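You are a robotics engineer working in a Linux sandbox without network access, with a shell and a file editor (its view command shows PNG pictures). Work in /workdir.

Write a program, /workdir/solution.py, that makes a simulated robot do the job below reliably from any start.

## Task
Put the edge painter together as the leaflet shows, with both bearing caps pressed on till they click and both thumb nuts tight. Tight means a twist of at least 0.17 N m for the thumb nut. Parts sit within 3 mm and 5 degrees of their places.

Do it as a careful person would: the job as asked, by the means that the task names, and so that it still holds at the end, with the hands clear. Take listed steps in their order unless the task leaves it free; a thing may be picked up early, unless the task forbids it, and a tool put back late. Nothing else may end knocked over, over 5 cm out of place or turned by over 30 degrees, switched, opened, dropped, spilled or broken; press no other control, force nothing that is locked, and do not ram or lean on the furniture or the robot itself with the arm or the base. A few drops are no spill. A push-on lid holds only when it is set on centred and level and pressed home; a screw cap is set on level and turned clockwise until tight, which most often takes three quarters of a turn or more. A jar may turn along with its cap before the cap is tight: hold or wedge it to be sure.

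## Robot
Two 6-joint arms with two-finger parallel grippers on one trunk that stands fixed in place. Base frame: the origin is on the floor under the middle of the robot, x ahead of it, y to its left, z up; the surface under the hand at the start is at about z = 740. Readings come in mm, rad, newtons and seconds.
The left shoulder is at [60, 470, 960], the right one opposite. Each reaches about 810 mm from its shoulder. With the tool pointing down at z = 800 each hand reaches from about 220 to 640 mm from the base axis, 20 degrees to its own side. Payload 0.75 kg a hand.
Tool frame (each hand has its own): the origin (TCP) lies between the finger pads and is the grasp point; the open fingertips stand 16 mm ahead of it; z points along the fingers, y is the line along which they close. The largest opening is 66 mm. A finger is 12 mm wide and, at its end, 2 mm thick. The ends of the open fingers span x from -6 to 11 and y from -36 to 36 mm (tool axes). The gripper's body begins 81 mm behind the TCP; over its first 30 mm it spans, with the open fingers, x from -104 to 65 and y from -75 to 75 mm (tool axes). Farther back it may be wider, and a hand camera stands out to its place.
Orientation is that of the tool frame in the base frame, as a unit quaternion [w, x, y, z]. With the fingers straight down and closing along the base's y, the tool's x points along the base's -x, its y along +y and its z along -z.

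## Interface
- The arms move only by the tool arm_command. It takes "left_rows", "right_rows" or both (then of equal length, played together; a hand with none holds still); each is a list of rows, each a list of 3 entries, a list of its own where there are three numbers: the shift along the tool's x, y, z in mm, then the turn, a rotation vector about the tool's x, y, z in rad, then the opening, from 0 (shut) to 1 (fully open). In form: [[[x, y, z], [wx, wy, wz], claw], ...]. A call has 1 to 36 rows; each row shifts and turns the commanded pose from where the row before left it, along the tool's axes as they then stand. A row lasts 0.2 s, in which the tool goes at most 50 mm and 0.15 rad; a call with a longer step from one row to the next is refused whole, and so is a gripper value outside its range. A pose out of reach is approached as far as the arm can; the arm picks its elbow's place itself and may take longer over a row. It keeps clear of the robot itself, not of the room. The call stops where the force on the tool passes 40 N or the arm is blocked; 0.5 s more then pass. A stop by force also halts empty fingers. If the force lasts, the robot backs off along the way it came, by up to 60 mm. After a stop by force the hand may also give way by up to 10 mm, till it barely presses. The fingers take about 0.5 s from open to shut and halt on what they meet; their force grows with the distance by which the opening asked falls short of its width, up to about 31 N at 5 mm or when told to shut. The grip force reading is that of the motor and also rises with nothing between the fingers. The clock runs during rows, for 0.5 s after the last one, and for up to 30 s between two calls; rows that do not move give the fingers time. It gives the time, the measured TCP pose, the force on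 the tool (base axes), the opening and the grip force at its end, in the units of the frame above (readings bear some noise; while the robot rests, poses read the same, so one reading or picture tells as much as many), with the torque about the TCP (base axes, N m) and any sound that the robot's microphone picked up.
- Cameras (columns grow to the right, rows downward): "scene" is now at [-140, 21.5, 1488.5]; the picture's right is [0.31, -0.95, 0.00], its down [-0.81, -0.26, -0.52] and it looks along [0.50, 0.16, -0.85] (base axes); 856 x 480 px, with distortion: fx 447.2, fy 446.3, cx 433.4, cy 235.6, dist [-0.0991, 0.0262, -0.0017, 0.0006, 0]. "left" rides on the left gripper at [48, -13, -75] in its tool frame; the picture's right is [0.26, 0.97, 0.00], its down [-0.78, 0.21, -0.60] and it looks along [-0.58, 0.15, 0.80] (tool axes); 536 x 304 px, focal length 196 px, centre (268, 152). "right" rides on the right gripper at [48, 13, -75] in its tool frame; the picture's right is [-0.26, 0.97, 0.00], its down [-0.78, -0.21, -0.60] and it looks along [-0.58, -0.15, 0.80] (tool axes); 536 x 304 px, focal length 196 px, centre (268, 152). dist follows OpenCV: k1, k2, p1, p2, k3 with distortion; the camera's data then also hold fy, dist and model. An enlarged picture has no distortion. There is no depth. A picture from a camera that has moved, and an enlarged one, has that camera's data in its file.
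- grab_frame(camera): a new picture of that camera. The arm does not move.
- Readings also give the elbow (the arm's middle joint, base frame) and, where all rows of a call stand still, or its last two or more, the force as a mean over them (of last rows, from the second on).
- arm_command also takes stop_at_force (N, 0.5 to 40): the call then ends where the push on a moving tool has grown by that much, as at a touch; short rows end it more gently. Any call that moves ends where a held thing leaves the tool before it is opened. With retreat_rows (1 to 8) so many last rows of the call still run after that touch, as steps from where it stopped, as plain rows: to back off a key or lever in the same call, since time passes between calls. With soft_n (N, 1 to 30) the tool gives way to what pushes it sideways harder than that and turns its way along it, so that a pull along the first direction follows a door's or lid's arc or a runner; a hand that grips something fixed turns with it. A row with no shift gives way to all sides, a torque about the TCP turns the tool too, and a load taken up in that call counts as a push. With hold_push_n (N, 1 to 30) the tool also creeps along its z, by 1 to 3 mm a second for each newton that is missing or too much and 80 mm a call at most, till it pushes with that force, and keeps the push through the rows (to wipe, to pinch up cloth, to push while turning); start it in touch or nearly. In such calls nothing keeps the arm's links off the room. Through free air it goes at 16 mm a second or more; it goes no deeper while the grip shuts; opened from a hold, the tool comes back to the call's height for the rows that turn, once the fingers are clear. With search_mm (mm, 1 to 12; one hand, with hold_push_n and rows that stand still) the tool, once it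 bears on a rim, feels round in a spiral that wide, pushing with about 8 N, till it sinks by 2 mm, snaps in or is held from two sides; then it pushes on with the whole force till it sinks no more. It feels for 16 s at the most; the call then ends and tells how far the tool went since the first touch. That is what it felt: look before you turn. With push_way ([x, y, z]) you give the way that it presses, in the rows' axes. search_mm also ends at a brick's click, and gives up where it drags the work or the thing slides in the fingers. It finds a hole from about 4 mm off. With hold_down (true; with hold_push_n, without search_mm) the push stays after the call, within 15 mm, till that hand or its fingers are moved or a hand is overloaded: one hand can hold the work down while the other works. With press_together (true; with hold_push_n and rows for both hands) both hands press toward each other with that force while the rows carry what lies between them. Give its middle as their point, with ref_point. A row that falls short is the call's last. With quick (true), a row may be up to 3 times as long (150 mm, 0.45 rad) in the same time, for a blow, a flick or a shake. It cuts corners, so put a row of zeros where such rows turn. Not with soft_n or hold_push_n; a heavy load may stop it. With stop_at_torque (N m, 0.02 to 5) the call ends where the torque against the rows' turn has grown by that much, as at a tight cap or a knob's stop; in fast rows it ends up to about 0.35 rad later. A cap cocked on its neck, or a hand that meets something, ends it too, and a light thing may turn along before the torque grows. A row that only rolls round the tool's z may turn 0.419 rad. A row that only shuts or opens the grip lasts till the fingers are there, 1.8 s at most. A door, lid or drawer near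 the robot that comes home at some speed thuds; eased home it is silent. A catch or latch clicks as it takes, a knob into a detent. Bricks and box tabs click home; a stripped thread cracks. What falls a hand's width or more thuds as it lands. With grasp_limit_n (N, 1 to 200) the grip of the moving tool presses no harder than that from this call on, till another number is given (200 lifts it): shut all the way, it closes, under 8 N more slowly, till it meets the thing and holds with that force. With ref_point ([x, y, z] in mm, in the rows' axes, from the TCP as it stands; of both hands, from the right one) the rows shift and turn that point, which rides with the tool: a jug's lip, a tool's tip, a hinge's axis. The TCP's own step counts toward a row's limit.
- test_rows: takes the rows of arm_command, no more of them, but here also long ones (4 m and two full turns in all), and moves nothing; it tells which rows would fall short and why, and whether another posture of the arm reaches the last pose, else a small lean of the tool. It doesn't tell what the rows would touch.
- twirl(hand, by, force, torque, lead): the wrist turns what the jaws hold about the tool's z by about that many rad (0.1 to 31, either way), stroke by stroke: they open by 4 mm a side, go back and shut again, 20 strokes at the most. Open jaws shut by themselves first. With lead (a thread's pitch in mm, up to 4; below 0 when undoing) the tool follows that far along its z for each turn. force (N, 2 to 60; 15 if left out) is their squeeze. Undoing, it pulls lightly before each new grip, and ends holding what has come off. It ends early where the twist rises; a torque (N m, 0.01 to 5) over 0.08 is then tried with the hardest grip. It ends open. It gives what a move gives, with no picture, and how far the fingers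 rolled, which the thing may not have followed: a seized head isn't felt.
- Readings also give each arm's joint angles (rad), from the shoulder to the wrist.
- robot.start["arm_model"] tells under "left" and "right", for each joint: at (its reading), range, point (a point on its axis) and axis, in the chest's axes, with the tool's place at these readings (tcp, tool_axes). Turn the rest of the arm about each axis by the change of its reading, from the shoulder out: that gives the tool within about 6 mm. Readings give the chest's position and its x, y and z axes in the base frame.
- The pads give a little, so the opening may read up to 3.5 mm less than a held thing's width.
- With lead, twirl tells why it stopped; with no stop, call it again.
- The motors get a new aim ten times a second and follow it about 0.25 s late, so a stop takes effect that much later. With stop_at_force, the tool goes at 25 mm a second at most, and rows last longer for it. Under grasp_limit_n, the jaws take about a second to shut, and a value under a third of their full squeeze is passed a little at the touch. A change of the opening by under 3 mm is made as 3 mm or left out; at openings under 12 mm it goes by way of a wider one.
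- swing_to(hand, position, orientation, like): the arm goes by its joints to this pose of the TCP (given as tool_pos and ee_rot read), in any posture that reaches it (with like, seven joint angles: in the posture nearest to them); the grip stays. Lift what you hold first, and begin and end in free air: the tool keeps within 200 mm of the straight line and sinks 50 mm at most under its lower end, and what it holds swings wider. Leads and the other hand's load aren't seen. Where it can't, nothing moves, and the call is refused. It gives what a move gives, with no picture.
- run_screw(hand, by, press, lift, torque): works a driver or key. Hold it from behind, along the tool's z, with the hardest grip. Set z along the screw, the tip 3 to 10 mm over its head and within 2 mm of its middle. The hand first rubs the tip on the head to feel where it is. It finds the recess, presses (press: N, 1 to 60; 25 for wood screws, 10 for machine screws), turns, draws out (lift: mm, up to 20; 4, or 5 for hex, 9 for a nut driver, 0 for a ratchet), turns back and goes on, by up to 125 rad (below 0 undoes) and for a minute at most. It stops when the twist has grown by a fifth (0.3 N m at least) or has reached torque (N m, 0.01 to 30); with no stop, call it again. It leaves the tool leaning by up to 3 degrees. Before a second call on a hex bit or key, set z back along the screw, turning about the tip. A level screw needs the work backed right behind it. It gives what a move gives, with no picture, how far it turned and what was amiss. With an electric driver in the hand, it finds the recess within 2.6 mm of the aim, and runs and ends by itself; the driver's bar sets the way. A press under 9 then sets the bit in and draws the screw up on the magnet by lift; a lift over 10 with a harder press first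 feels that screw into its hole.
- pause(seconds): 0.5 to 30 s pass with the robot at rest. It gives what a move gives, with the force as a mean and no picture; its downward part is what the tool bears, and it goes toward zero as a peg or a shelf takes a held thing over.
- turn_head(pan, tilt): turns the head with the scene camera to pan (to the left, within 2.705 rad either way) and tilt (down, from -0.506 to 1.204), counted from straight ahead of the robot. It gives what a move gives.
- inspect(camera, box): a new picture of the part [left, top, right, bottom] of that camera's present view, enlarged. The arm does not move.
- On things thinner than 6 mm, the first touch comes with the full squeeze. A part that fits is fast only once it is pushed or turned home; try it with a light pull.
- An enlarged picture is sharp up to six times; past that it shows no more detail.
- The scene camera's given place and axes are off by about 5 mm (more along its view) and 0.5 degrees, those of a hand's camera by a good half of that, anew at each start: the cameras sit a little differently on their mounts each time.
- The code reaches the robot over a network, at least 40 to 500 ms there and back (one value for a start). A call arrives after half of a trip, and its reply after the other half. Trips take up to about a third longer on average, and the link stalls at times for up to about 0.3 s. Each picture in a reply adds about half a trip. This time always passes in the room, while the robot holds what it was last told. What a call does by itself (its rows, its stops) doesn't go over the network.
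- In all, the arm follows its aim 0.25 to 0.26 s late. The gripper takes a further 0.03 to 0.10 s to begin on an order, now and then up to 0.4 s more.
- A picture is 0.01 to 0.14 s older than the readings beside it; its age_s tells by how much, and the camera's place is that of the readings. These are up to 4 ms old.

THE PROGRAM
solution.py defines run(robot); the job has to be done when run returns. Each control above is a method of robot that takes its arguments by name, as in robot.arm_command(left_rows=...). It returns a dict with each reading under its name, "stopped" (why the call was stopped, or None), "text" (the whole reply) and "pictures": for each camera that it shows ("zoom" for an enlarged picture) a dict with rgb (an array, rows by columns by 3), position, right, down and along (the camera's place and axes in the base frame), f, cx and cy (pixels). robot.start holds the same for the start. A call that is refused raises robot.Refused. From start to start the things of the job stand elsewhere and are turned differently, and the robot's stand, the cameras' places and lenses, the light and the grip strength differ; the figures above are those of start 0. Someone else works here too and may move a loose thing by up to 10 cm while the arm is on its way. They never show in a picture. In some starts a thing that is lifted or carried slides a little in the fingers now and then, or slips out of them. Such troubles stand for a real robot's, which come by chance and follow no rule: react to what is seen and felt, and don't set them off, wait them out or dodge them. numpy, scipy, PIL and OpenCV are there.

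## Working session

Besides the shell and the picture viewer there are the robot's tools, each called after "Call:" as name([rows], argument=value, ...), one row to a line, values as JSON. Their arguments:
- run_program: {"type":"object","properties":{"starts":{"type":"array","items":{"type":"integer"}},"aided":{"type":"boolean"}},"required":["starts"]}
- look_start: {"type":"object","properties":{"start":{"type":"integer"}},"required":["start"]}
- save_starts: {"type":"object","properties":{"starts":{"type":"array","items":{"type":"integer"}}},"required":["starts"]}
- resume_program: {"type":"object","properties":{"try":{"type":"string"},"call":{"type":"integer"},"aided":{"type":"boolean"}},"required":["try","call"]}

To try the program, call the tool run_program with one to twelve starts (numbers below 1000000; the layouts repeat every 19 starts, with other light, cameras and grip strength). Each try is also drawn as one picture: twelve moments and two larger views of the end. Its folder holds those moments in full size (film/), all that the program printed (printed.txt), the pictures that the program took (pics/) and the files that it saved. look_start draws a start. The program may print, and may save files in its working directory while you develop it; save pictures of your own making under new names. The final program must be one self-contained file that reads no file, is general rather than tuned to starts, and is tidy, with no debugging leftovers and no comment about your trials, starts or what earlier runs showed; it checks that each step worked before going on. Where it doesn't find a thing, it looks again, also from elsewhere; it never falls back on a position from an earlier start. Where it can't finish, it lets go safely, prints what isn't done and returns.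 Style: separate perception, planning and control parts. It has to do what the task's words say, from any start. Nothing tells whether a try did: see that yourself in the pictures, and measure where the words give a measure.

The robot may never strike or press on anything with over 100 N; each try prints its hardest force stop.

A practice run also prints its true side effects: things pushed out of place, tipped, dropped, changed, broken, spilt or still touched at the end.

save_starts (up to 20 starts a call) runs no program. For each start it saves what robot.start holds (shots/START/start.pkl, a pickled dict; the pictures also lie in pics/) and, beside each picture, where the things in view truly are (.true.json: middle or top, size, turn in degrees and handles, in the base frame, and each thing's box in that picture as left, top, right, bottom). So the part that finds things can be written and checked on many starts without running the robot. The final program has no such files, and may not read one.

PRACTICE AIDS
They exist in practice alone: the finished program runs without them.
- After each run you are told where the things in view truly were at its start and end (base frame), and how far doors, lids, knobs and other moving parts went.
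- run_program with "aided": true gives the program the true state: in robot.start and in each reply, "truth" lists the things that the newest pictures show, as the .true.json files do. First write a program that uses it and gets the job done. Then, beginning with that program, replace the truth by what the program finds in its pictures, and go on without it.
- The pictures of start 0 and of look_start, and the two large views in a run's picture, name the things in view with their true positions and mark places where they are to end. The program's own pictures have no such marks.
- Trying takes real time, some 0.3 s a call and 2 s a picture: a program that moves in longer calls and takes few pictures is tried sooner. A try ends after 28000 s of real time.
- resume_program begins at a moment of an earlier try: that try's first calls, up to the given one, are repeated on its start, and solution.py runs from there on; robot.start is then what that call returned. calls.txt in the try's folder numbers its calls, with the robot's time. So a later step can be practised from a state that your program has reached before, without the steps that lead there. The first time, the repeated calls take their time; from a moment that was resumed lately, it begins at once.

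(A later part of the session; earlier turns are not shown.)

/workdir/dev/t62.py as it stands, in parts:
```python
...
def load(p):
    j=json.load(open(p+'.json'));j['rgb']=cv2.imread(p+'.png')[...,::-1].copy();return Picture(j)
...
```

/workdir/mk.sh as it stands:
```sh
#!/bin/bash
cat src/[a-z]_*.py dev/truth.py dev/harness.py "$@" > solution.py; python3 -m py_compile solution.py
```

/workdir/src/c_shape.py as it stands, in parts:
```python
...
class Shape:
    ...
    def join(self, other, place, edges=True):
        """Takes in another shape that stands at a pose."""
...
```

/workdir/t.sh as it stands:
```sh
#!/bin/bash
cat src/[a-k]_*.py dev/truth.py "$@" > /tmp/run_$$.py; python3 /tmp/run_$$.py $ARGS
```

```bash
cd /workdir && cat > dev/t66.py <<'E'
import glob,re
for d in sorted(glob.glob('runs/035*')+glob.glob('runs/032*')):
    N=open(d+'/notes.txt').read().split('\n');log={n:(k,r) for n,name,k,r in pickle.load(open(d+'/log.pkl','rb'))}
    for i,l in enumerate(N):
        if 'MOVE bearing' in l: lean=re.search(r'lean \d+>(\d+)',l).group(1)
        if ('lowered bearing' in l or 'rubbed' in l) and i+1<len(N) and not re.search('lowered|rubbed|lined',N[i+1]) and 'bearing' in ''.join(N[i-3:i+1]):
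            n=int(l.split()[0])
            if n+2 not in log: continue
            k,r=log[n];h='left' if 'left_rows' in k else 'right'
            if log[n+2][1].get(h+'_finger_gap',0)<33: continue
            snap=[j for j in range(-3,4) if log.get(n+j,(0,{}))[1].get('heard')]
            cap=lambda r:[(t['centre'][2],t['tilt']) for t in r['truth'] if 'bearing' in t['name'] and t['centre'][2]>780]
            print(d[-7:],'lean',lean,'F %.1f'%r[h+'_contact_force'][2],'%.1f'%log[n+1][1][h+'_contact_force'][2],l.split('[')[1].split('|')[0],cap(r),cap(log[n+1][1]),cap(log[n+2][1]),'SNAP %s'%snap if snap else '')
E
./t.sh dev/t66.py | sed 's/\.0,/,/g' | sort -k5 -n
```

```text
start42 lean 37 F 1.9 -0.6 -0.1 0.1 -1.7  [(794, 1)] [(794, 1)] [(793, 0)] 
start56 lean 45 F 2.4 -1.3 0.1 0.8 -1.2  [(794, 1)] [(794, 1)] [(793, 0)] 
start53 lean 37 F 3.1 -0.7 0.2 0.7 -1.7  [(793, 1)] [(794, 1)] [(793, 0)] 
start46 lean 7 F 3.2 1.6 -0.3 0.0 -0.9  [(793, 1), (793, 0)] [(793, 1), (793, 0)] [(793, 0), (793, 0)] 
start39 lean 0 F 3.9 1.9 -0.4 -0.1 -0.3  [(793, 1), (792, 0)] [(793, 1), (792, 0)] [(793, 0), (792, 0)] 
start43 lean 0 F 4.2 -0.5 -0.1 -0.7 -0.6  [(793, 0)] [(793, 0)] [(793, 0)] 
start46 lean 0 F 4.6 2.9 0.8 0.2 -1.2  [(793, 0)] [(793, 0)] [(793, 0)] SNAP [2]
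start48 lean 7 F 4.9 4.3 -0.9 -0.3 -0.3  [(792, 0), (793, 0)] [(792, 0), (793, 0)] [(792, 0), (793, 0)] SNAP [2]
start52 lean 7 F 5.3 2.1 -1.4 0.5 -0.5  [(792, 0), (793, 1)] [(792, 0), (793, 1)] [(792, 0), (793, 0)] 
start42 lean 0 F 5.5 2.9 -0.3 1.1 -0.9  [(793, 1), (792, 0)] [(793, 1), (792, 0)] [(793, 0), (792, 0)] 
start57 lean 0 F 5.5 0.5 1.0 0.6 -1.5  [(792, 0), (792, 0)] [(792, 0), (792, 0)] [(792, 0), (792, 0)] SNAP [0]
start49 lean 0 F 5.7 3.8 -0.3 -0.4 -1.0  [(792, 0), (793, 1)] [(792, 0), (793, 1)] [(792, 0), (793, 0)] 
start38 lean 7 F 5.9 1.2 -0.6 -1.0 0.1  [(793, 1)] [(793, 1)] [(793, 0)] SNAP [2]
start51 lean 37 F 5.9 -0.6 -0.8 0.3 -0.4  [(793, 0)] [(793, 0)] [(793, 0)] 
start47 lean 14 F 6.0 4.8 -0.6 -0.6 -1.4  [(793, 0)] [(793, 0)] [(793, 0)] SNAP [2]
start56 lean 0 F 6.0 2.9 -0.4 0.3 -0.6  [(793, 0), (792, 0)] [(793, 0), (792, 0)] [(793, 0), (792, 0)] SNAP [2]
start50 lean 0 F 6.1 5.6 -0.9 -0.4 -0.8  [(792, 0), (793, 1)] [(792, 0), (793, 1)] [(792, 0), (793, 0)] 
start40 lean 7 F 6.2 2.4 -0.3 0.7 -1.9  [(793, 1)] [(793, 1)] [(793, 0)] SNAP [2]
start39 lean 0 F 6.3 2.3 -0.5 -0.3 -0.6  [(793, 1)] [(793, 1)] [(793, 0)] 
start50 lean 0 F 6.4 4.0 -1.0 -0.3 -0.3  [(793, 1)] [(793, 1)] [(793, 0)] 
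start48 lean 0 F 6.6 5.3 0.1 -0.8 -0.2  [(793, 0)] [(793, 0)] [(793, 0)] 
start41 lean 0 F 6.7 4.0 0.6 -0.9 -0.4  [(793, 2), (792, 0)] [(793, 2), (792, 0)] [(793, 0), (792, 0)] 
start44 lean 0 F 6.8 1.7 0.7 -1.0 -0.4  [(793, 2)] [(793, 2)] [(793, 0)] 
start41 lean 0 F 7.2 5.7 -0.5 -1.0 -0.2  [(793, 1)] [(793, 1)] [(793, 0)] 
start53 lean 0 F 7.2 1.1 0.8 0.8 -0.6  [(792, 0), (793, 1)] [(792, 0), (793, 1)] [(792, 0), (793, 0)] 
start45 lean 7 F 7.3 1.7 0.1 -0.7 -0.4  [(793, 1), (792, 0)] [(793, 1), (792, 0)] [(793, 0), (792, 0)] 
start43 lean 0 F 7.4 2.5 -0.4 0.4 -0.1  [(793, 0), (792, 0)] [(793, 0), (792, 0)] [(793, 0), (792, 0)] 
start45 lean 0 F 7.6 4.2 0.7 -0.8 -0.2  [(793, 1)] [(793, 1)] [(793, 0)] 
start54 lean 0 F 7.6 2.0 -0.2 0.6 -0.6  [(793, 0), (792, 0)] [(793, 0), (792, 0)] [(793, 0), (792, 0)] 
start57 lean 0 F 7.6 -0.4 -0.7 -0.1 -0.9  [(793, 0)] [(794, 0)] [(793, 0)] 
start49 lean 0 F 7.7 4.3 -0.4 -0.4 -0.2  [(793, 1)] [(793, 0)] [(793, 0)] 
start52 lean 0 F 7.8 -0.5 -0.1 0.4 0.1  [(793, 1)] [(793, 1)] [(793, 0)] 
start54 lean 0 F 8.0 4.5 -0.6 0.5 0.0  [(793, 1)] [(793, 1)] [(793, 0)] 
start44 lean 8 F 8.2 -0.5 0.2 -0.4 -0.8  [(792, 0), (793, 1)] [(792, 0), (794, 1)] [(792, 0), (793, 0)] 
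start40 lean 7 F 8.3 -0.2 -0.6 -1.0 -0.0  [(793, 1), (793, 0)] [(794, 1), (793, 0)] [(793, 0), (793, 0)] 
start51 lean 7 F 8.6 4.6 0.8 -0.6 -0.5  [(792, 0), (793, 1)] [(792, 0), (793, 1)] [(792, 0), (793, 0)] 
start47 lean 15 F 8.7 3.3 -0.4 -0.6 0.6  [(793, 0), (793, 1)] [(793, 0), (793, 1)] [(793, 0), (793, 0)] SNAP [2]
```

```bash
cd /workdir && ./mk.sh
```

```text
(no output)
```

Call:
run_program(starts=[58,59,60,61,62,63,64,66,68,71,72,74], aided=true)

```text
start 58: the program ran to its end; ended at 1558 s after 909 calls; force stops 0; side effects: none; picture: runs/037_start58/film.png
truly, at the start (base frame, mm): edge painter frame middle [400.0, 95.0, 772.0], turned 173.0 degrees; paint trough middle [498.0, 245.0, 751.0], turned 34.0 degrees; paint roller middle [402.0, 231.0, 764.0], turned -66.0 degrees; paint wiper middle [227.0, 136.0, 751.0], turned -139.0 degrees; guide deck middle [427.0, -96.0, 748.0], turned 54.0 degrees; bearing cap middle [495.0, 179.0, 745.0], turned -14.0 degrees; bearing cap middle [413.0, 336.0, 745.0], turned -74.0 degrees; thumb nut middle [296.0, 241.0, 747.0], turned -138.0 degrees; thumb nut middle [246.0, -114.0, 747.0], turned 77.0 degrees; roller cradle middle [402.0, 231.0, 754.0], turned -66.0 degrees; case lid middle [390.0, -300.0, 767.0], turned 0.0 degrees; oval turn lock middle [395.0, 445.0, 749.0], turned -90.0 degrees; knurled handle nut middle [320.0, 460.0, 748.0], turned -90.0 degrees; name card frame middle [480.0, 450.0, 744.0], turned -90.0 degrees; knurled handle nut middle [265.0, 460.0, 748.0], turned -90.0 degrees; edge painter leaflet middle [666.0, 52.0, 873.0], turned -89.0 degrees
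truly, at the end (base frame, mm): edge painter frame middle [401.0, 94.0, 772.0], turned 174.0 degrees; paint trough middle [400.0, 95.0, 763.0], turned 174.0 degrees; paint roller middle [401.0, 95.0, 779.0], turned -7.0 degrees; guide deck middle [400.0, 95.0, 798.0], turned 174.0 degrees; bearing cap middle [403.0, 118.0, 792.0], turned 173.0 degrees; bearing cap middle [398.0, 71.0, 792.0], turned 174.0 degrees; thumb nut middle [336.0, 73.0, 800.0], turned -34.0 degrees; thumb nut middle [256.0, -106.0, 751.0], turned -9.0 degrees; long divider middle [336.0, -540.0, 762.0], turned -90.0 degrees; short divider middle [304.0, -540.0, 762.0], turned -90.0 degrees; short divider middle [272.0, -540.0, 762.0], turned -90.0 degrees; knurled handle nut middle [320.0, 460.0, 748.0], turned -90.0 degrees; knurled handle nut middle [265.0, 460.0, 748.0], turned -90.0 degrees; rivet cap middle [320.0, 521.0, 745.0], turned -90.0 degrees; short divider middle [240.0, -540.0, 762.0], turned -90.0 degrees; oval turn lock middle [395.0, 445.0, 749.0], turned -90.0 degrees
Trouble: the bearing cap is not where it was
Trouble: the bearing cap slipped out of the fingers
Trouble: the thumb nut slipped out of the fingers
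Trouble: the thumb nut slipped out of the fingers
Trouble: the thumb nut does not sit in its place
Trouble: the thumb nut slipped out of the fingers
Trouble: the thumb nut slipped out of the fingers
Trouble: there is no way to move the thumb nut
Trouble: there is no way to move the thumb nut
Trouble: there is no way to move the thumb nut
Giving up: too much went wrong with the thumb nut
Not done: thumb nut
calls 909 clock 1553 real 948

start 59: the program ran to its end; ended at 1222 s after 802 calls; force stops 0; side effects: none; picture: runs/037_start59/film.png
truly, at the start (base frame, mm): edge painter frame middle [452.0, 70.0, 772.0], turned -166.0 degrees; paint trough middle [615.0, 10.0, 751.0], turned 76.0 degrees; paint roller middle [481.0, 184.0, 764.0], turned -108.0 degrees; paint wiper middle [388.0, -25.0, 751.0], turned 41.0 degrees; guide deck middle [538.0, -220.0, 748.0], turned 74.0 degrees; bearing cap middle [648.0, 116.0, 745.0], turned -170.0 degrees; bearing cap middle [495.0, -51.0, 745.0], turned 68.0 degrees; thumb nut middle [428.0, -109.0, 747.0], turned -104.0 degrees; thumb nut middle [445.0, -182.0, 747.0], turned -18.0 degrees; roller cradle middle [481.0, 183.0, 754.0], turned -108.0 degrees; knurled handle nut middle [365.0, 360.0, 748.0], turned -90.0 degrees; knurled handle nut middle [420.0, 360.0, 748.0], turned -90.0 degrees; oval turn lock middle [495.0, 345.0, 749.0], turned -90.0 degrees; rivet cap middle [365.0, 421.0, 745.0], turned -90.0 degrees; rivet cap middle [420.0, 421.0, 745.0], turned -90.0 degrees; strap keeper middle [485.0, 425.0, 744.0], turned -90.0 degrees
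truly, at the end (base frame, mm): edge painter frame middle [401.0, 93.0, 772.0], turned -177.0 degrees; paint trough middle [401.0, 94.0, 763.0], turned 3.0 degrees; paint roller middle [401.0, 94.0, 779.0], turned -176.0 degrees; guide deck middle [400.0, 93.0, 798.0], turned 3.0 degrees; bearing cap middle [400.0, 117.0, 792.0], turned 3.0 degrees; bearing cap middle [402.0, 70.0, 792.0], turned -177.0 degrees; thumb nut middle [462.0, 124.0, 800.0], turned -165.0 degrees; thumb nut middle [341.0, 62.0, 800.0], turned -32.0 degrees; rivet cap middle [365.0, 473.0, 745.0], turned -90.0 degrees; rivet cap middle [365.0, 421.0, 745.0], turned -90.0 degrees; rivet cap middle [365.0, 525.0, 745.0], turned -90.0 degrees; rivet cap middle [420.0, 473.0, 745.0], turned -90.0 degrees; rivet cap middle [420.0, 421.0, 745.0], turned -90.0 degrees; rivet cap middle [420.0, 525.0, 745.0], turned -90.0 degrees; knurled handle nut middle [365.0, 360.0, 748.0], turned -90.0 degrees; knurled handle nut middle [420.0, 360.0, 748.0], turned -90.0 degrees
The edge painter is put together.
calls 802 clock 1222 real 784

start 60: the program ran to its end; ended at 507 s after 339 calls; force stops 0; side effects: none; picture: runs/037_start60/film.png
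truly, at the start (base frame, mm): edge painter frame middle [418.0, 94.0, 772.0], turned -165.0 degrees; paint trough middle [498.0, 235.0, 751.0], turned 116.0 degrees; paint roller middle [284.0, 235.0, 764.0], turned -89.0 degrees; paint wiper middle [269.0, -97.0, 751.0], turned -131.0 degrees; guide deck middle [432.0, -176.0, 748.0], turned 70.0 degrees; bearing cap middle [287.0, 91.0, 745.0], turned 80.0 degrees; bearing cap middle [342.0, -210.0, 745.0], turned 84.0 degrees; thumb nut middle [456.0, -53.0, 747.0], turned -125.0 degrees; thumb nut middle [323.0, -73.0, 747.0], turned -2.0 degrees; roller cradle middle [284.0, 235.0, 754.0], turned -89.0 degrees; case lid middle [390.0, -350.0, 767.0], turned 0.0 degrees; edge painter leaflet middle [682.0, 53.0, 873.0], turned -100.0 degrees; oval turn lock middle [395.0, 395.0, 749.0], turned -90.0 degrees; knurled handle nut middle [320.0, 410.0, 748.0], turned -90.0 degrees; knurled handle nut middle [265.0, 410.0, 748.0], turned -90.0 degrees; name card frame middle [480.0, 400.0, 744.0], turned -90.0 degrees
truly, at the end (base frame, mm): edge painter frame middle [418.0, 95.0, 772.0], turned -165.0 degrees; paint trough middle [418.0, 95.0, 763.0], turned -163.0 degrees; paint roller middle [418.0, 94.0, 779.0], turned -164.0 degrees; paint wiper middle [392.0, 87.0, 775.0], turned -163.0 degrees; guide deck middle [432.0, -176.0, 748.0], turned 70.0 degrees; bearing cap middle [287.0, 91.0, 745.0], turned 80.0 degrees; bearing cap middle [412.0, 117.0, 792.0], turned -165.0 degrees; thumb nut middle [456.0, -53.0, 747.0], turned -125.0 degrees; thumb nut middle [323.0, -73.0, 747.0], turned -2.0 degrees; rivet cap middle [320.0, 471.0, 745.0], turned -90.0 degrees; knurled handle nut middle [320.0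, 410.0, 748.0], turned -90.0 degrees; rivet cap middle [320.0, 523.0, 745.0], turned -90.0 degrees; strap keeper middle [385.0, 475.0, 744.0], turned -90.0 degrees; long divider middle [336.0, -590.0, 762.0], turned -90.0 degrees; rivet cap middle [265.0, 471.0, 745.0], turned -90.0 degrees; short divider middle [304.0, -590.0, 762.0], turned -90.0 degrees
Trouble: the trough is not where it was
Trouble: there is no way to move the bearing cap
Trouble: there is no way to move the bearing cap
Trouble: there is no way to move the bearing cap
Trouble: there is no way to move the bearing cap
Trouble: there is no way to move the bearing cap
Trouble: there is no way to move the bearing cap
Trouble: there is no way to move the bearing cap
Trouble: there is no way to move the bearing cap
Giving up: too much went wrong with the bearing cap
Not done: bearing cap, deck, thumb nut, thumb nut
calls 339 clock 494 real 367

start 61: the program ran to its end; ended at 1125 s after 768 calls; force stops 0; side effects: none; picture: runs/037_start61/film.png
truly, at the start (base frame, mm): edge painter frame middle [360.0, -153.0, 772.0], turned 175.0 degrees; paint trough middle [458.0, -35.0, 751.0], turned -133.0 degrees; paint roller middle [294.0, 78.0, 764.0], turned -66.0 degrees; paint wiper middle [335.0, -252.0, 751.0], turned -17.0 degrees; guide deck middle [514.0, -294.0, 748.0], turned 85.0 degrees; bearing cap middle [224.0, -65.0, 745.0], turned -116.0 degrees; bearing cap middle [411.0, 59.0, 745.0], turned 17.0 degrees; thumb nut middle [526.0, -165.0, 747.0], turned 116.0 degrees; thumb nut middle [485.0, 61.0, 747.0], turned 37.0 degrees; roller cradle middle [294.0, 77.0, 754.0], turned -66.0 degrees; knurled handle nut middle [265.0, 260.0, 748.0], turned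 -90.0 degrees; knurled handle nut middle [320.0, 260.0, 748.0], turned -90.0 degrees; oval turn lock middle [395.0, 245.0, 749.0], turned -90.0 degrees; case lid middle [390.0, -500.0, 767.0], turned 0.0 degrees; rivet cap middle [265.0, 321.0, 745.0], turned -90.0 degrees; rivet cap middle [320.0, 321.0, 745.0], turned -90.0 degrees
truly, at the end (base frame, mm): edge painter frame middle [347.0, -197.0, 772.0], turned -178.0 degrees; paint trough middle [347.0, -197.0, 763.0], turned 2.0 degrees; paint roller middle [347.0, -197.0, 779.0], turned 2.0 degrees; guide deck middle [346.0, -196.0, 798.0], turned -178.0 degrees; bearing cap middle [346.0, -173.0, 792.0], turned 2.0 degrees; bearing cap middle [347.0, -220.0, 792.0], turned 2.0 degrees; thumb nut middle [408.0, -167.0, 800.0], turned -145.0 degrees; thumb nut middle [286.0, -227.0, 800.0], turned 172.0 degrees; case lid middle [390.0, -500.0, 767.0], turned 0.0 degrees; rivet cap middle [320.0, 425.0, 745.0], turned -90.0 degrees; rivet cap middle [265.0, 425.0, 745.0], turned -90.0 degrees; strap keeper middle [385.0, 405.0, 744.0], turned -90.0 degrees; rivet cap middle [320.0, 373.0, 745.0], turned -90.0 degrees; rivet cap middle [265.0, 373.0, 745.0], turned -90.0 degrees; rolled handle middle [250.0, 620.0, 765.0], turned -90.0 degrees; rivet cap middle [320.0, 321.0, 745.0], turned -90.0 degrees
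Trouble: the bearing cap does not sit in its place
Trouble: the bearing cap slipped out of the fingers
The edge painter is put together.
calls 768 clock 1125 real 763

start 62: the program ran to its end; ended at 362 s after 221 calls; force stops 0; side effects: none; picture: runs/037_start62/film.png
truly, at the start (base frame, mm): edge painter frame middle [420.0, 11.0, 772.0], turned -170.0 degrees; paint trough middle [315.0, 189.0, 751.0], turned -17.0 degrees; paint roller middle [445.0, 188.0, 764.0], turned -104.0 degrees; paint wiper middle [540.0, 154.0, 751.0], turned 135.0 degrees; guide deck middle [394.0, -147.0, 748.0], turned -152.0 degrees; bearing cap middle [247.0, 142.0, 745.0], turned -113.0 degrees; bearing cap middle [548.0, -71.0, 745.0], turned -169.0 degrees; thumb nut middle [374.0, 95.0, 747.0], turned -84.0 degrees; thumb nut middle [259.0, 58.0, 747.0], turned 8.0 degrees; case lid middle [390.0, -400.0, 767.0], turned 0.0 degrees; roller cradle middle [444.0, 187.0, 754.0], turned -104.0 degrees; knurled handle nut middle [320.0, 360.0, 748.0], turned -90.0 degrees; knurled handle nut middle [265.0, 360.0, 748.0], turned -90.0 degrees; edge painter leaflet middle [677.0, 85.0, 873.0], turned -90.0 degrees; oval turn lock middle [395.0, 345.0, 749.0], turned -90.0 degrees; rivet cap middle [320.0, 421.0, 745.0], turned -90.0 degrees
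truly, at the end (base frame, mm): edge painter frame middle [336.0, 5.0, 772.0], turned -169.0 degrees; paint trough middle [336.0, 5.0, 763.0], turned -169.0 degrees; paint roller middle [336.0, 4.0, 779.0], turned 12.0 degrees; paint wiper middle [361.0, 11.0, 775.0], turned 11.0 degrees; guide deck middle [394.0, -147.0, 748.0], turned -152.0 degrees; bearing cap middle [247.0, 142.0, 745.0], turned -113.0 degrees; bearing cap middle [548.0, -71.0, 745.0], turned -169.0 degrees; thumb nut middle [374.0, 95.0, 747.0], turned -84.0 degrees; thumb nut middle [259.0, 58.0, 747.0], turned 8.0 degrees; case lid middle [390.0, -400.0, 767.0], turned 0.0 degrees; rivet cap middle [320.0, 473.0, 745.0], turned -90.0 degrees; rivet cap middle [320.0, 421.0, 745.0], turned -90.0 degrees; rivet cap middle [265.0, 473.0, 745.0], turned -90.0 degrees; rivet cap middle [320.0, 525.0, 745.0], turned -90.0 degrees; strap keeper middle [385.0, 425.0, 744.0], turned -90.0 degrees; strap keeper middle [385.0, 505.0, 744.0], turned -90.0 degrees
Trouble: the trough is not where it was
Trouble: there is no way to move the bearing cap
Trouble: there is no way to move the bearing cap
Trouble: there is no way to move the bearing cap
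Trouble: there is no way to move the bearing cap
Trouble: there is no way to move the bearing cap
Trouble: there is no way to move the bearing cap
Trouble: there is no way to move the bearing cap
Trouble: there is no way to move the bearing cap
Giving up: too much went wrong with the bearing cap
Not done: bearing cap, bearing cap, deck, thumb nut, thumb nut
calls 221 clock 351 real 287

start 63: the program ran to its end; ended at 1012 s after 749 calls; force stops 0; side effects: none; picture: runs/037_start63/film.png
truly, at the start (base frame, mm): edge painter frame middle [433.0, 16.0, 772.0], turned 91.0 degrees; paint trough middle [544.0, 237.0, 751.0], turned -132.0 degrees; paint roller middle [407.0, 181.0, 764.0], turned -98.0 degrees; paint wiper middle [514.0, 166.0, 751.0], turned 123.0 degrees; guide deck middle [360.0, -209.0, 748.0], turned 105.0 degrees; bearing cap middle [261.0, -119.0, 745.0], turned -143.0 degrees; bearing cap middle [546.0, -6.0, 745.0], turned -11.0 degrees; thumb nut middle [478.0, -128.0, 747.0], turned 90.0 degrees; thumb nut middle [226.0, -43.0, 747.0], turned 121.0 degrees; roller cradle middle [407.0, 181.0, 754.0], turned -98.0 degrees; oval turn lock middle [395.0, 345.0, 749.0], turned -90.0 degrees; case lid middle [390.0, -400.0, 767.0], turned 0.0 degrees; name card frame middle [480.0, 350.0, 744.0], turned -90.0 degrees; knurled handle nut middle [320.0, 360.0, 748.0], turned -90.0 degrees; knurled handle nut middle [265.0, 360.0, 748.0], turned -90.0 degrees; strap keeper middle [385.0, 425.0, 744.0], turned -90.0 degrees
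truly, at the end (base frame, mm): edge painter frame middle [334.0, 22.0, 772.0], turned 93.0 degrees; paint trough middle [333.0, 21.0, 763.0], turned -87.0 degrees; paint roller middle [333.0, 21.0, 779.0], turned -87.0 degrees; paint wiper middle [332.0, 47.0, 775.0], turned 93.0 degrees; guide deck middle [334.0, 21.0, 798.0], turned 93.0 degrees; bearing cap middle [310.0, 21.0, 793.0], turned 93.0 degrees; bearing cap middle [357.0, 23.0, 792.0], turned -87.0 degrees; thumb nut middle [365.0, -39.0, 800.0], turned 114.0 degrees; thumb nut middle [303.0, 82.0, 800.0], turned -168.0 degrees; case lid middle [390.0, -400.0, 767.0], turned 0.0 degrees; rivet cap middle [320.0, 473.0, 745.0], turned -90.0 degrees; rivet cap middle [320.0, 525.0, 745.0], turned -90.0 degrees; rivet cap middle [320.0, 421.0, 745.0], turned -90.0 degrees; rivet cap middle [265.0, 473.0, 745.0], turned -90.0 degrees; strap keeper middle [385.0, 505.0, 744.0], turned -90.0 degrees; rivet cap middle [265.0, 525.0, 745.0], turned -90.0 degrees
The edge painter is put together.
calls 749 clock 1012 real 691

start 64: the program ran to its end; ended at 1186 s after 748 calls; force stops 0; side effects: none; picture: runs/037_start64/film.png
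truly, at the start (base frame, mm): edge painter frame middle [379.0, 19.0, 772.0], turned 56.0 degrees; paint trough middle [407.0, 226.0, 751.0], turned 134.0 degrees; paint roller middle [295.0, 156.0, 764.0], turned -85.0 degrees; paint wiper middle [489.0, 166.0, 751.0], turned -18.0 degrees; guide deck middle [440.0, -233.0, 748.0], turned 102.0 degrees; bearing cap middle [527.0, -47.0, 745.0], turned 76.0 degrees; bearing cap middle [490.0, -95.0, 745.0], turned -155.0 degrees; thumb nut middle [355.0, -293.0, 747.0], turned 134.0 degrees; thumb nut middle [289.0, -124.0, 747.0], turned -167.0 degrees; roller cradle middle [295.0, 155.0, 754.0], turned -85.0 degrees; oval turn lock middle [395.0, 345.0, 749.0], turned -90.0 degrees; knurled handle nut middle [320.0, 360.0, 748.0], turned -90.0 degrees; case lid middle [390.0, -400.0, 767.0], turned 0.0 degrees; knurled handle nut middle [265.0, 360.0, 748.0], turned -90.0 degrees; edge painter leaflet middle [712.0, 22.0, 873.0], turned -87.0 degrees; name card frame middle [480.0, 350.0, 744.0], turned -90.0 degrees
truly, at the end (base frame, mm): edge painter frame middle [344.0, 13.0, 772.0], turned 53.0 degrees; paint trough middle [344.0, 13.0, 763.0], turned 54.0 degrees; paint roller middle [343.0, 13.0, 779.0], turned 54.0 degrees; guide deck middle [344.0, 12.0, 798.0], turned 53.0 degrees; bearing cap middle [363.0, -1.0, 792.0], turned -126.0 degrees; bearing cap middle [325.0, 27.0, 792.0], turned -126.0 degrees; thumb nut middle [329.0, -54.0, 800.0], turned 118.0 degrees; thumb nut middle [358.0, 79.0, 800.0], turned -180.0 degrees; case lid middle [390.0, -400.0, 767.0], turned 0.0 degrees; rivet cap middle [320.0, 473.0, 745.0], turned -90.0 degrees; rivet cap middle [320.0, 421.0, 745.0], turned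 -90.0 degrees; rivet cap middle [320.0, 525.0, 745.0], turned -90.0 degrees; rivet cap middle [265.0, 473.0, 745.0], turned -90.0 degrees; strap keeper middle [385.0, 505.0, 744.0], turned -90.0 degrees; strap keeper middle [385.0, 425.0, 744.0], turned -90.0 degrees; rivet cap middle [265.0, 421.0, 745.0], turned -90.0 degrees
The edge painter is put together.
calls 748 clock 1186 real 743

start 66: the program ran to its end; ended at 1099 s after 797 calls; force stops 0; side effects: none; picture: runs/037_start66/film.png
truly, at the start (base frame, mm): edge painter frame middle [530.0, 20.0, 772.0], turned -90.0 degrees; paint trough middle [611.0, 77.0, 751.0], turned -88.0 degrees; paint roller middle [560.0, 167.0, 764.0], turned -61.0 degrees; paint wiper middle [630.0, -89.0, 751.0], turned 17.0 degrees; guide deck middle [490.0, -169.0, 748.0], turned 96.0 degrees; bearing cap middle [343.0, -108.0, 745.0], turned 18.0 degrees; bearing cap middle [335.0, -200.0, 745.0], turned 106.0 degrees; thumb nut middle [354.0, -1.0, 747.0], turned 53.0 degrees; thumb nut middle [427.0, 73.0, 747.0], turned -30.0 degrees; roller cradle middle [560.0, 167.0, 754.0], turned -61.0 degrees; knurled handle nut middle [365.0, 360.0, 748.0], turned -90.0 degrees; knurled handle nut middle [420.0, 360.0, 748.0], turned -90.0 degrees; case lid middle [490.0, -400.0, 767.0], turned 0.0 degrees; oval turn lock middle [495.0, 345.0, 749.0], turned -90.0 degrees; rivet cap middle [365.0, 421.0, 745.0], turned -90.0 degrees; rivet cap middle [420.0, 421.0, 745.0], turned -90.0 degrees
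truly, at the end (base frame, mm): edge painter frame middle [433.0, 85.0, 772.0], turned -139.0 degrees; paint trough middle [432.0, 84.0, 763.0], turned 41.0 degrees; paint roller middle [433.0, 85.0, 779.0], turned -139.0 degrees; paint wiper middle [412.0, 68.0, 775.0], turned 41.0 degrees; guide deck middle [433.0, 85.0, 798.0], turned 41.0 degrees; bearing cap middle [448.0, 67.0, 792.0], turned -139.0 degrees; bearing cap middle [417.0, 102.0, 792.0], turned -139.0 degrees; thumb nut middle [404.0, 23.0, 800.0], turned 26.0 degrees; thumb nut middle [461.0, 147.0, 800.0], turned -58.0 degrees; rivet cap middle [365.0, 473.0, 745.0], turned -90.0 degrees; rivet cap middle [365.0, 421.0, 745.0], turned -90.0 degrees; rivet cap middle [365.0, 525.0, 745.0], turned -90.0 degrees; rivet cap middle [420.0, 473.0, 745.0], turned -90.0 degrees; rivet cap middle [420.0, 421.0, 745.0], turned -90.0 degrees; knurled handle nut middle [365.0, 360.0, 748.0], turned -90.0 degrees; rivet cap middle [420.0, 525.0, 745.0], turned -90.0 degrees
The edge painter is put together.
calls 797 clock 1099 real 722

start 68: the program ran to its end; ended at 1064 s after 818 calls; force stops 0; side effects: none; picture: runs/037_start68/film.png
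truly, at the start (base frame, mm): edge painter frame middle [550.0, 158.0, 772.0], turned -81.0 degrees; paint trough middle [573.0, 302.0, 751.0], turned 65.0 degrees; paint roller middle [432.0, 162.0, 764.0], turned -96.0 degrees; paint wiper middle [559.0, 25.0, 751.0], turned 176.0 degrees; guide deck middle [401.0, -48.0, 748.0], turned 4.0 degrees; bearing cap middle [415.0, 84.0, 745.0], turned -115.0 degrees; bearing cap middle [334.0, 251.0, 745.0], turned -141.0 degrees; thumb nut middle [493.0, -177.0, 747.0], turned -160.0 degrees; thumb nut middle [333.0, -130.0, 747.0], turned 44.0 degrees; knurled handle nut middle [370.0, 410.0, 748.0], turned -90.0 degrees; knurled handle nut middle [315.0, 410.0, 748.0], turned -90.0 degrees; oval turn lock middle [445.0, 395.0, 749.0], turned -90.0 degrees; roller cradle middle [432.0, 162.0, 754.0], turned -96.0 degrees; rivet cap middle [370.0, 471.0, 745.0], turned -90.0 degrees; rivet cap middle [315.0, 471.0, 745.0], turned -90.0 degrees; strap keeper middle [435.0, 475.0, 744.0], turned -90.0 degrees
truly, at the end (base frame, mm): edge painter frame middle [512.0, 238.0, 772.0], turned -26.0 degrees; paint trough middle [512.0, 238.0, 763.0], turned 154.0 degrees; paint roller middle [512.0, 239.0, 779.0], turned -26.0 degrees; guide deck middle [512.0, 238.0, 798.0], turned -26.0 degrees; bearing cap middle [501.0, 217.0, 792.0], turned 154.0 degrees; bearing cap middle [522.0, 259.0, 792.0], turned 154.0 degrees; thumb nut middle [580.0, 236.0, 800.0], turned -56.0 degrees; thumb nut middle [444.0, 240.0, 800.0], turned 141.0 degrees; rivet cap middle [315.0, 471.0, 745.0], turned -90.0 degrees; rivet cap middle [370.0, 471.0, 745.0], turned -90.0 degrees; knurled handle nut middle [315.0, 410.0, 748.0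], turned -90.0 degrees; rivet cap middle [315.0, 523.0, 745.0], turned -90.0 degrees; knurled handle nut middle [370.0, 410.0, 748.0], turned -90.0 degrees; rivet cap middle [370.0, 523.0, 745.0], turned -90.0 degrees; short divider middle [322.0, -590.0, 762.0], turned -90.0 degrees; short divider middle [354.0, -590.0, 762.0], turned -90.0 degrees
The edge painter is put together.
calls 818 clock 1064 real 731

start 71: the program ran to its end; ended at 2168 s after 1348 calls; force stops 0; side effects: none; picture: runs/037_start71/film.png
truly, at the start (base frame, mm): edge painter frame middle [480.0, 20.0, 772.0], turned -90.0 degrees; paint trough middle [558.0, 152.0, 751.0], turned -86.0 degrees; paint roller middle [446.0, 174.0, 764.0], turned -87.0 degrees; paint wiper middle [555.0, 52.0, 751.0], turned 161.0 degrees; guide deck middle [481.0, -226.0, 748.0], turned -100.0 degrees; bearing cap middle [332.0, 37.0, 745.0], turned -55.0 degrees; bearing cap middle [347.0, -150.0, 745.0], turned -35.0 degrees; thumb nut middle [376.0, 35.0, 747.0], turned 68.0 degrees; thumb nut middle [369.0, -62.0, 747.0], turned -178.0 degrees; case lid middle [440.0, -400.0, 767.0], turned 0.0 degrees; roller cradle middle [446.0, 174.0, 754.0], turned -87.0 degrees; knurled handle nut middle [315.0, 360.0, 748.0], turned -90.0 degrees; knurled handle nut middle [370.0, 360.0, 748.0], turned -90.0 degrees; oval turn lock middle [445.0, 345.0, 749.0], turned -90.0 degrees; rivet cap middle [315.0, 421.0, 745.0], turned -90.0 degrees; name card frame middle [530.0, 350.0, 744.0], turned -90.0 degrees
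truly, at the end (base frame, mm): edge painter frame middle [327.0, 11.0, 772.0], turned -90.0 degrees; paint trough middle [326.0, 11.0, 763.0], turned -90.0 degrees; paint roller middle [326.0, 11.0, 779.0], turned -90.0 degrees; paint wiper middle [326.0, -15.0, 775.0], turned 89.0 degrees; guide deck middle [326.0, 11.0, 798.0], turned 90.0 degrees; bearing cap middle [303.0, 11.0, 792.0], turned 90.0 degrees; bearing cap middle [350.0, 12.0, 792.0], turned -90.0 degrees; thumb nut middle [299.0, 73.0, 800.0], turned 22.0 degrees; thumb nut middle [355.0, -50.0, 800.0], turned 165.0 degrees; rivet cap middle [315.0, 473.0, 745.0], turned -90.0 degrees; rivet cap middle [370.0, 473.0, 745.0], turned -90.0 degrees; rivet cap middle [315.0, 525.0, 745.0], turned -90.0 degrees; case lid middle [440.0, -400.0, 767.0], turned 0.0 degrees; rivet cap middle [315.0, 421.0, 745.0], turned -90.0 degrees; rivet cap middle [370.0, 525.0, 745.0], turned -90.0 degrees; rivet cap middle [370.0, 421.0, 745.0], turned -90.0 degrees
Trouble: the thumb nut slipped out of the fingers
Trouble: the thumb nut is not where it was
Trouble: the thumb nut does not sit in its place
Trouble: the thumb nut slipped out of the fingers
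Trouble: the thumb nut slipped out of the fingers
Trouble: the thumb nut does not sit in its place
Trouble: the thumb nut slipped out of the fingers
Trouble: the thumb nut is not where it was
Trouble: the thumb nut slipped out of the fingers
Trouble: the thumb nut does not sit in its place
The edge painter is put together.
calls 1348 clock 2168 real 1229

start 72: the program ran to its end; ended at 1102 s after 818 calls; force stops 0; side effects: none; picture: runs/037_start72/film.png
truly, at the start (base frame, mm): edge painter frame middle [469.0, 10.0, 772.0], turned 102.0 degrees; paint trough middle [613.0, 170.0, 751.0], turned -100.0 degrees; paint roller middle [404.0, 163.0, 764.0], turned -102.0 degrees; paint wiper middle [328.0, 80.0, 751.0], turned 110.0 degrees; guide deck middle [479.0, -154.0, 748.0], turned 6.0 degrees; bearing cap middle [610.0, 34.0, 745.0], turned 68.0 degrees; bearing cap middle [481.0, 230.0, 745.0], turned -42.0 degrees; thumb nut middle [366.0, -126.0, 747.0], turned -1.0 degrees; thumb nut middle [490.0, -251.0, 747.0], turned 25.0 degrees; roller cradle middle [404.0, 162.0, 754.0], turned -102.0 degrees; knurled handle nut middle [365.0, 360.0, 748.0], turned -90.0 degrees; knurled handle nut middle [420.0, 360.0, 748.0], turned -90.0 degrees; oval turn lock middle [495.0, 345.0, 749.0], turned -90.0 degrees; case lid middle [490.0, -400.0, 767.0], turned 0.0 degrees; rivet cap middle [365.0, 421.0, 745.0], turned -90.0 degrees; rivet cap middle [420.0, 421.0, 745.0], turned -90.0 degrees
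truly, at the end (base frame, mm): edge painter frame middle [375.0, 32.0, 772.0], turned 96.0 degrees; paint trough middle [376.0, 32.0, 763.0], turned -84.0 degrees; paint roller middle [375.0, 32.0, 779.0], turned 96.0 degrees; paint wiper middle [373.0, 58.0, 775.0], turned 96.0 degrees; guide deck middle [375.0, 31.0, 798.0], turned 97.0 degrees; bearing cap middle [399.0, 34.0, 792.0], turned 97.0 degrees; bearing cap middle [352.0, 29.0, 792.0], turned 96.0 degrees; thumb nut middle [410.0, -27.0, 800.0], turned 64.0 degrees; thumb nut middle [341.0, 90.0, 800.0], turned 131.0 degrees; rivet cap middle [365.0, 473.0, 745.0], turned -90.0 degrees; rivet cap middle [365.0, 525.0, 745.0], turned -90.0 degrees; rivet cap middle [365.0, 421.0, 745.0], turned -90.0 degrees; rivet cap middle [420.0, 473.0, 745.0], turned -90.0 degrees; rivet cap middle [420.0, 525.0, 745.0], turned -90.0 degrees; rivet cap middle [420.0, 421.0, 745.0], turned -90.0 degrees; knurled handle nut middle [365.0, 360.0, 748.0], turned -90.0 degrees
Trouble: the wiper slipped out of the fingers
Trouble: the roller slipped out of the fingers
The edge painter is put together.
calls 818 clock 1102 real 729

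start 74: the program ran to its end; ended at 1076 s after 780 calls; force stops 0; side effects: none; picture: runs/037_start74/film.png
truly, at the start (base frame, mm): edge painter frame middle [503.0, 55.0, 772.0], turned -79.0 degrees; paint trough middle [515.0, 365.0, 751.0], turned 2.0 degrees; paint roller middle [559.0, 236.0, 764.0], turned -123.0 degrees; paint wiper middle [450.0, 178.0, 751.0], turned 149.0 degrees; guide deck middle [573.0, -121.0, 748.0], turned 3.0 degrees; bearing cap middle [333.0, 245.0, 745.0], turned 66.0 degrees; bearing cap middle [344.0, -97.0, 745.0], turned -39.0 degrees; thumb nut middle [400.0, 160.0, 747.0], turned 32.0 degrees; thumb nut middle [464.0, -98.0, 747.0], turned 44.0 degrees; case lid middle [490.0, -300.0, 767.0], turned 0.0 degrees; roller cradle middle [559.0, 236.0, 754.0], turned -123.0 degrees
truly, at the end (base frame, mm): edge painter frame middle [392.0, 40.0, 772.0], turned -90.0 degrees; paint trough middle [391.0, 41.0, 763.0], turned -90.0 degrees; paint roller middle [392.0, 40.0, 779.0], turned -90.0 degrees; paint wiper middle [391.0, 67.0, 775.0], turned 91.0 degrees; guide deck middle [392.0, 41.0, 798.0], turned 90.0 degrees; bearing cap middle [415.0, 40.0, 792.0], turned 91.0 degrees; bearing cap middle [368.0, 40.0, 792.0], turned -89.0 degrees; thumb nut middle [364.0, 102.0, 800.0], turned 71.0 degrees; thumb nut middle [420.0, -22.0, 800.0], turned 122.0 degrees; short divider middle [340.0, -540.0, 762.0], turned -90.0 degrees; short divider middle [372.0, -540.0, 762.0], turned -90.0 degrees; short divider middle [404.0, -540.0, 762.0], turned -90.0 degrees; knurled handle nut middle [365.0, 460.0, 748.0], turned -90.0 degrees; rivet cap middle [365.0, 521.0, 745.0], turned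 -90.0 degrees; long divider middle [436.0, -540.0, 762.0], turned -90.0 degrees; knurled handle nut middle [420.0, 460.0, 748.0], turned -90.0 degrees
Trouble: the deck slipped out of the fingers
The edge painter is put together.
calls 780 clock 1076 real 728
```

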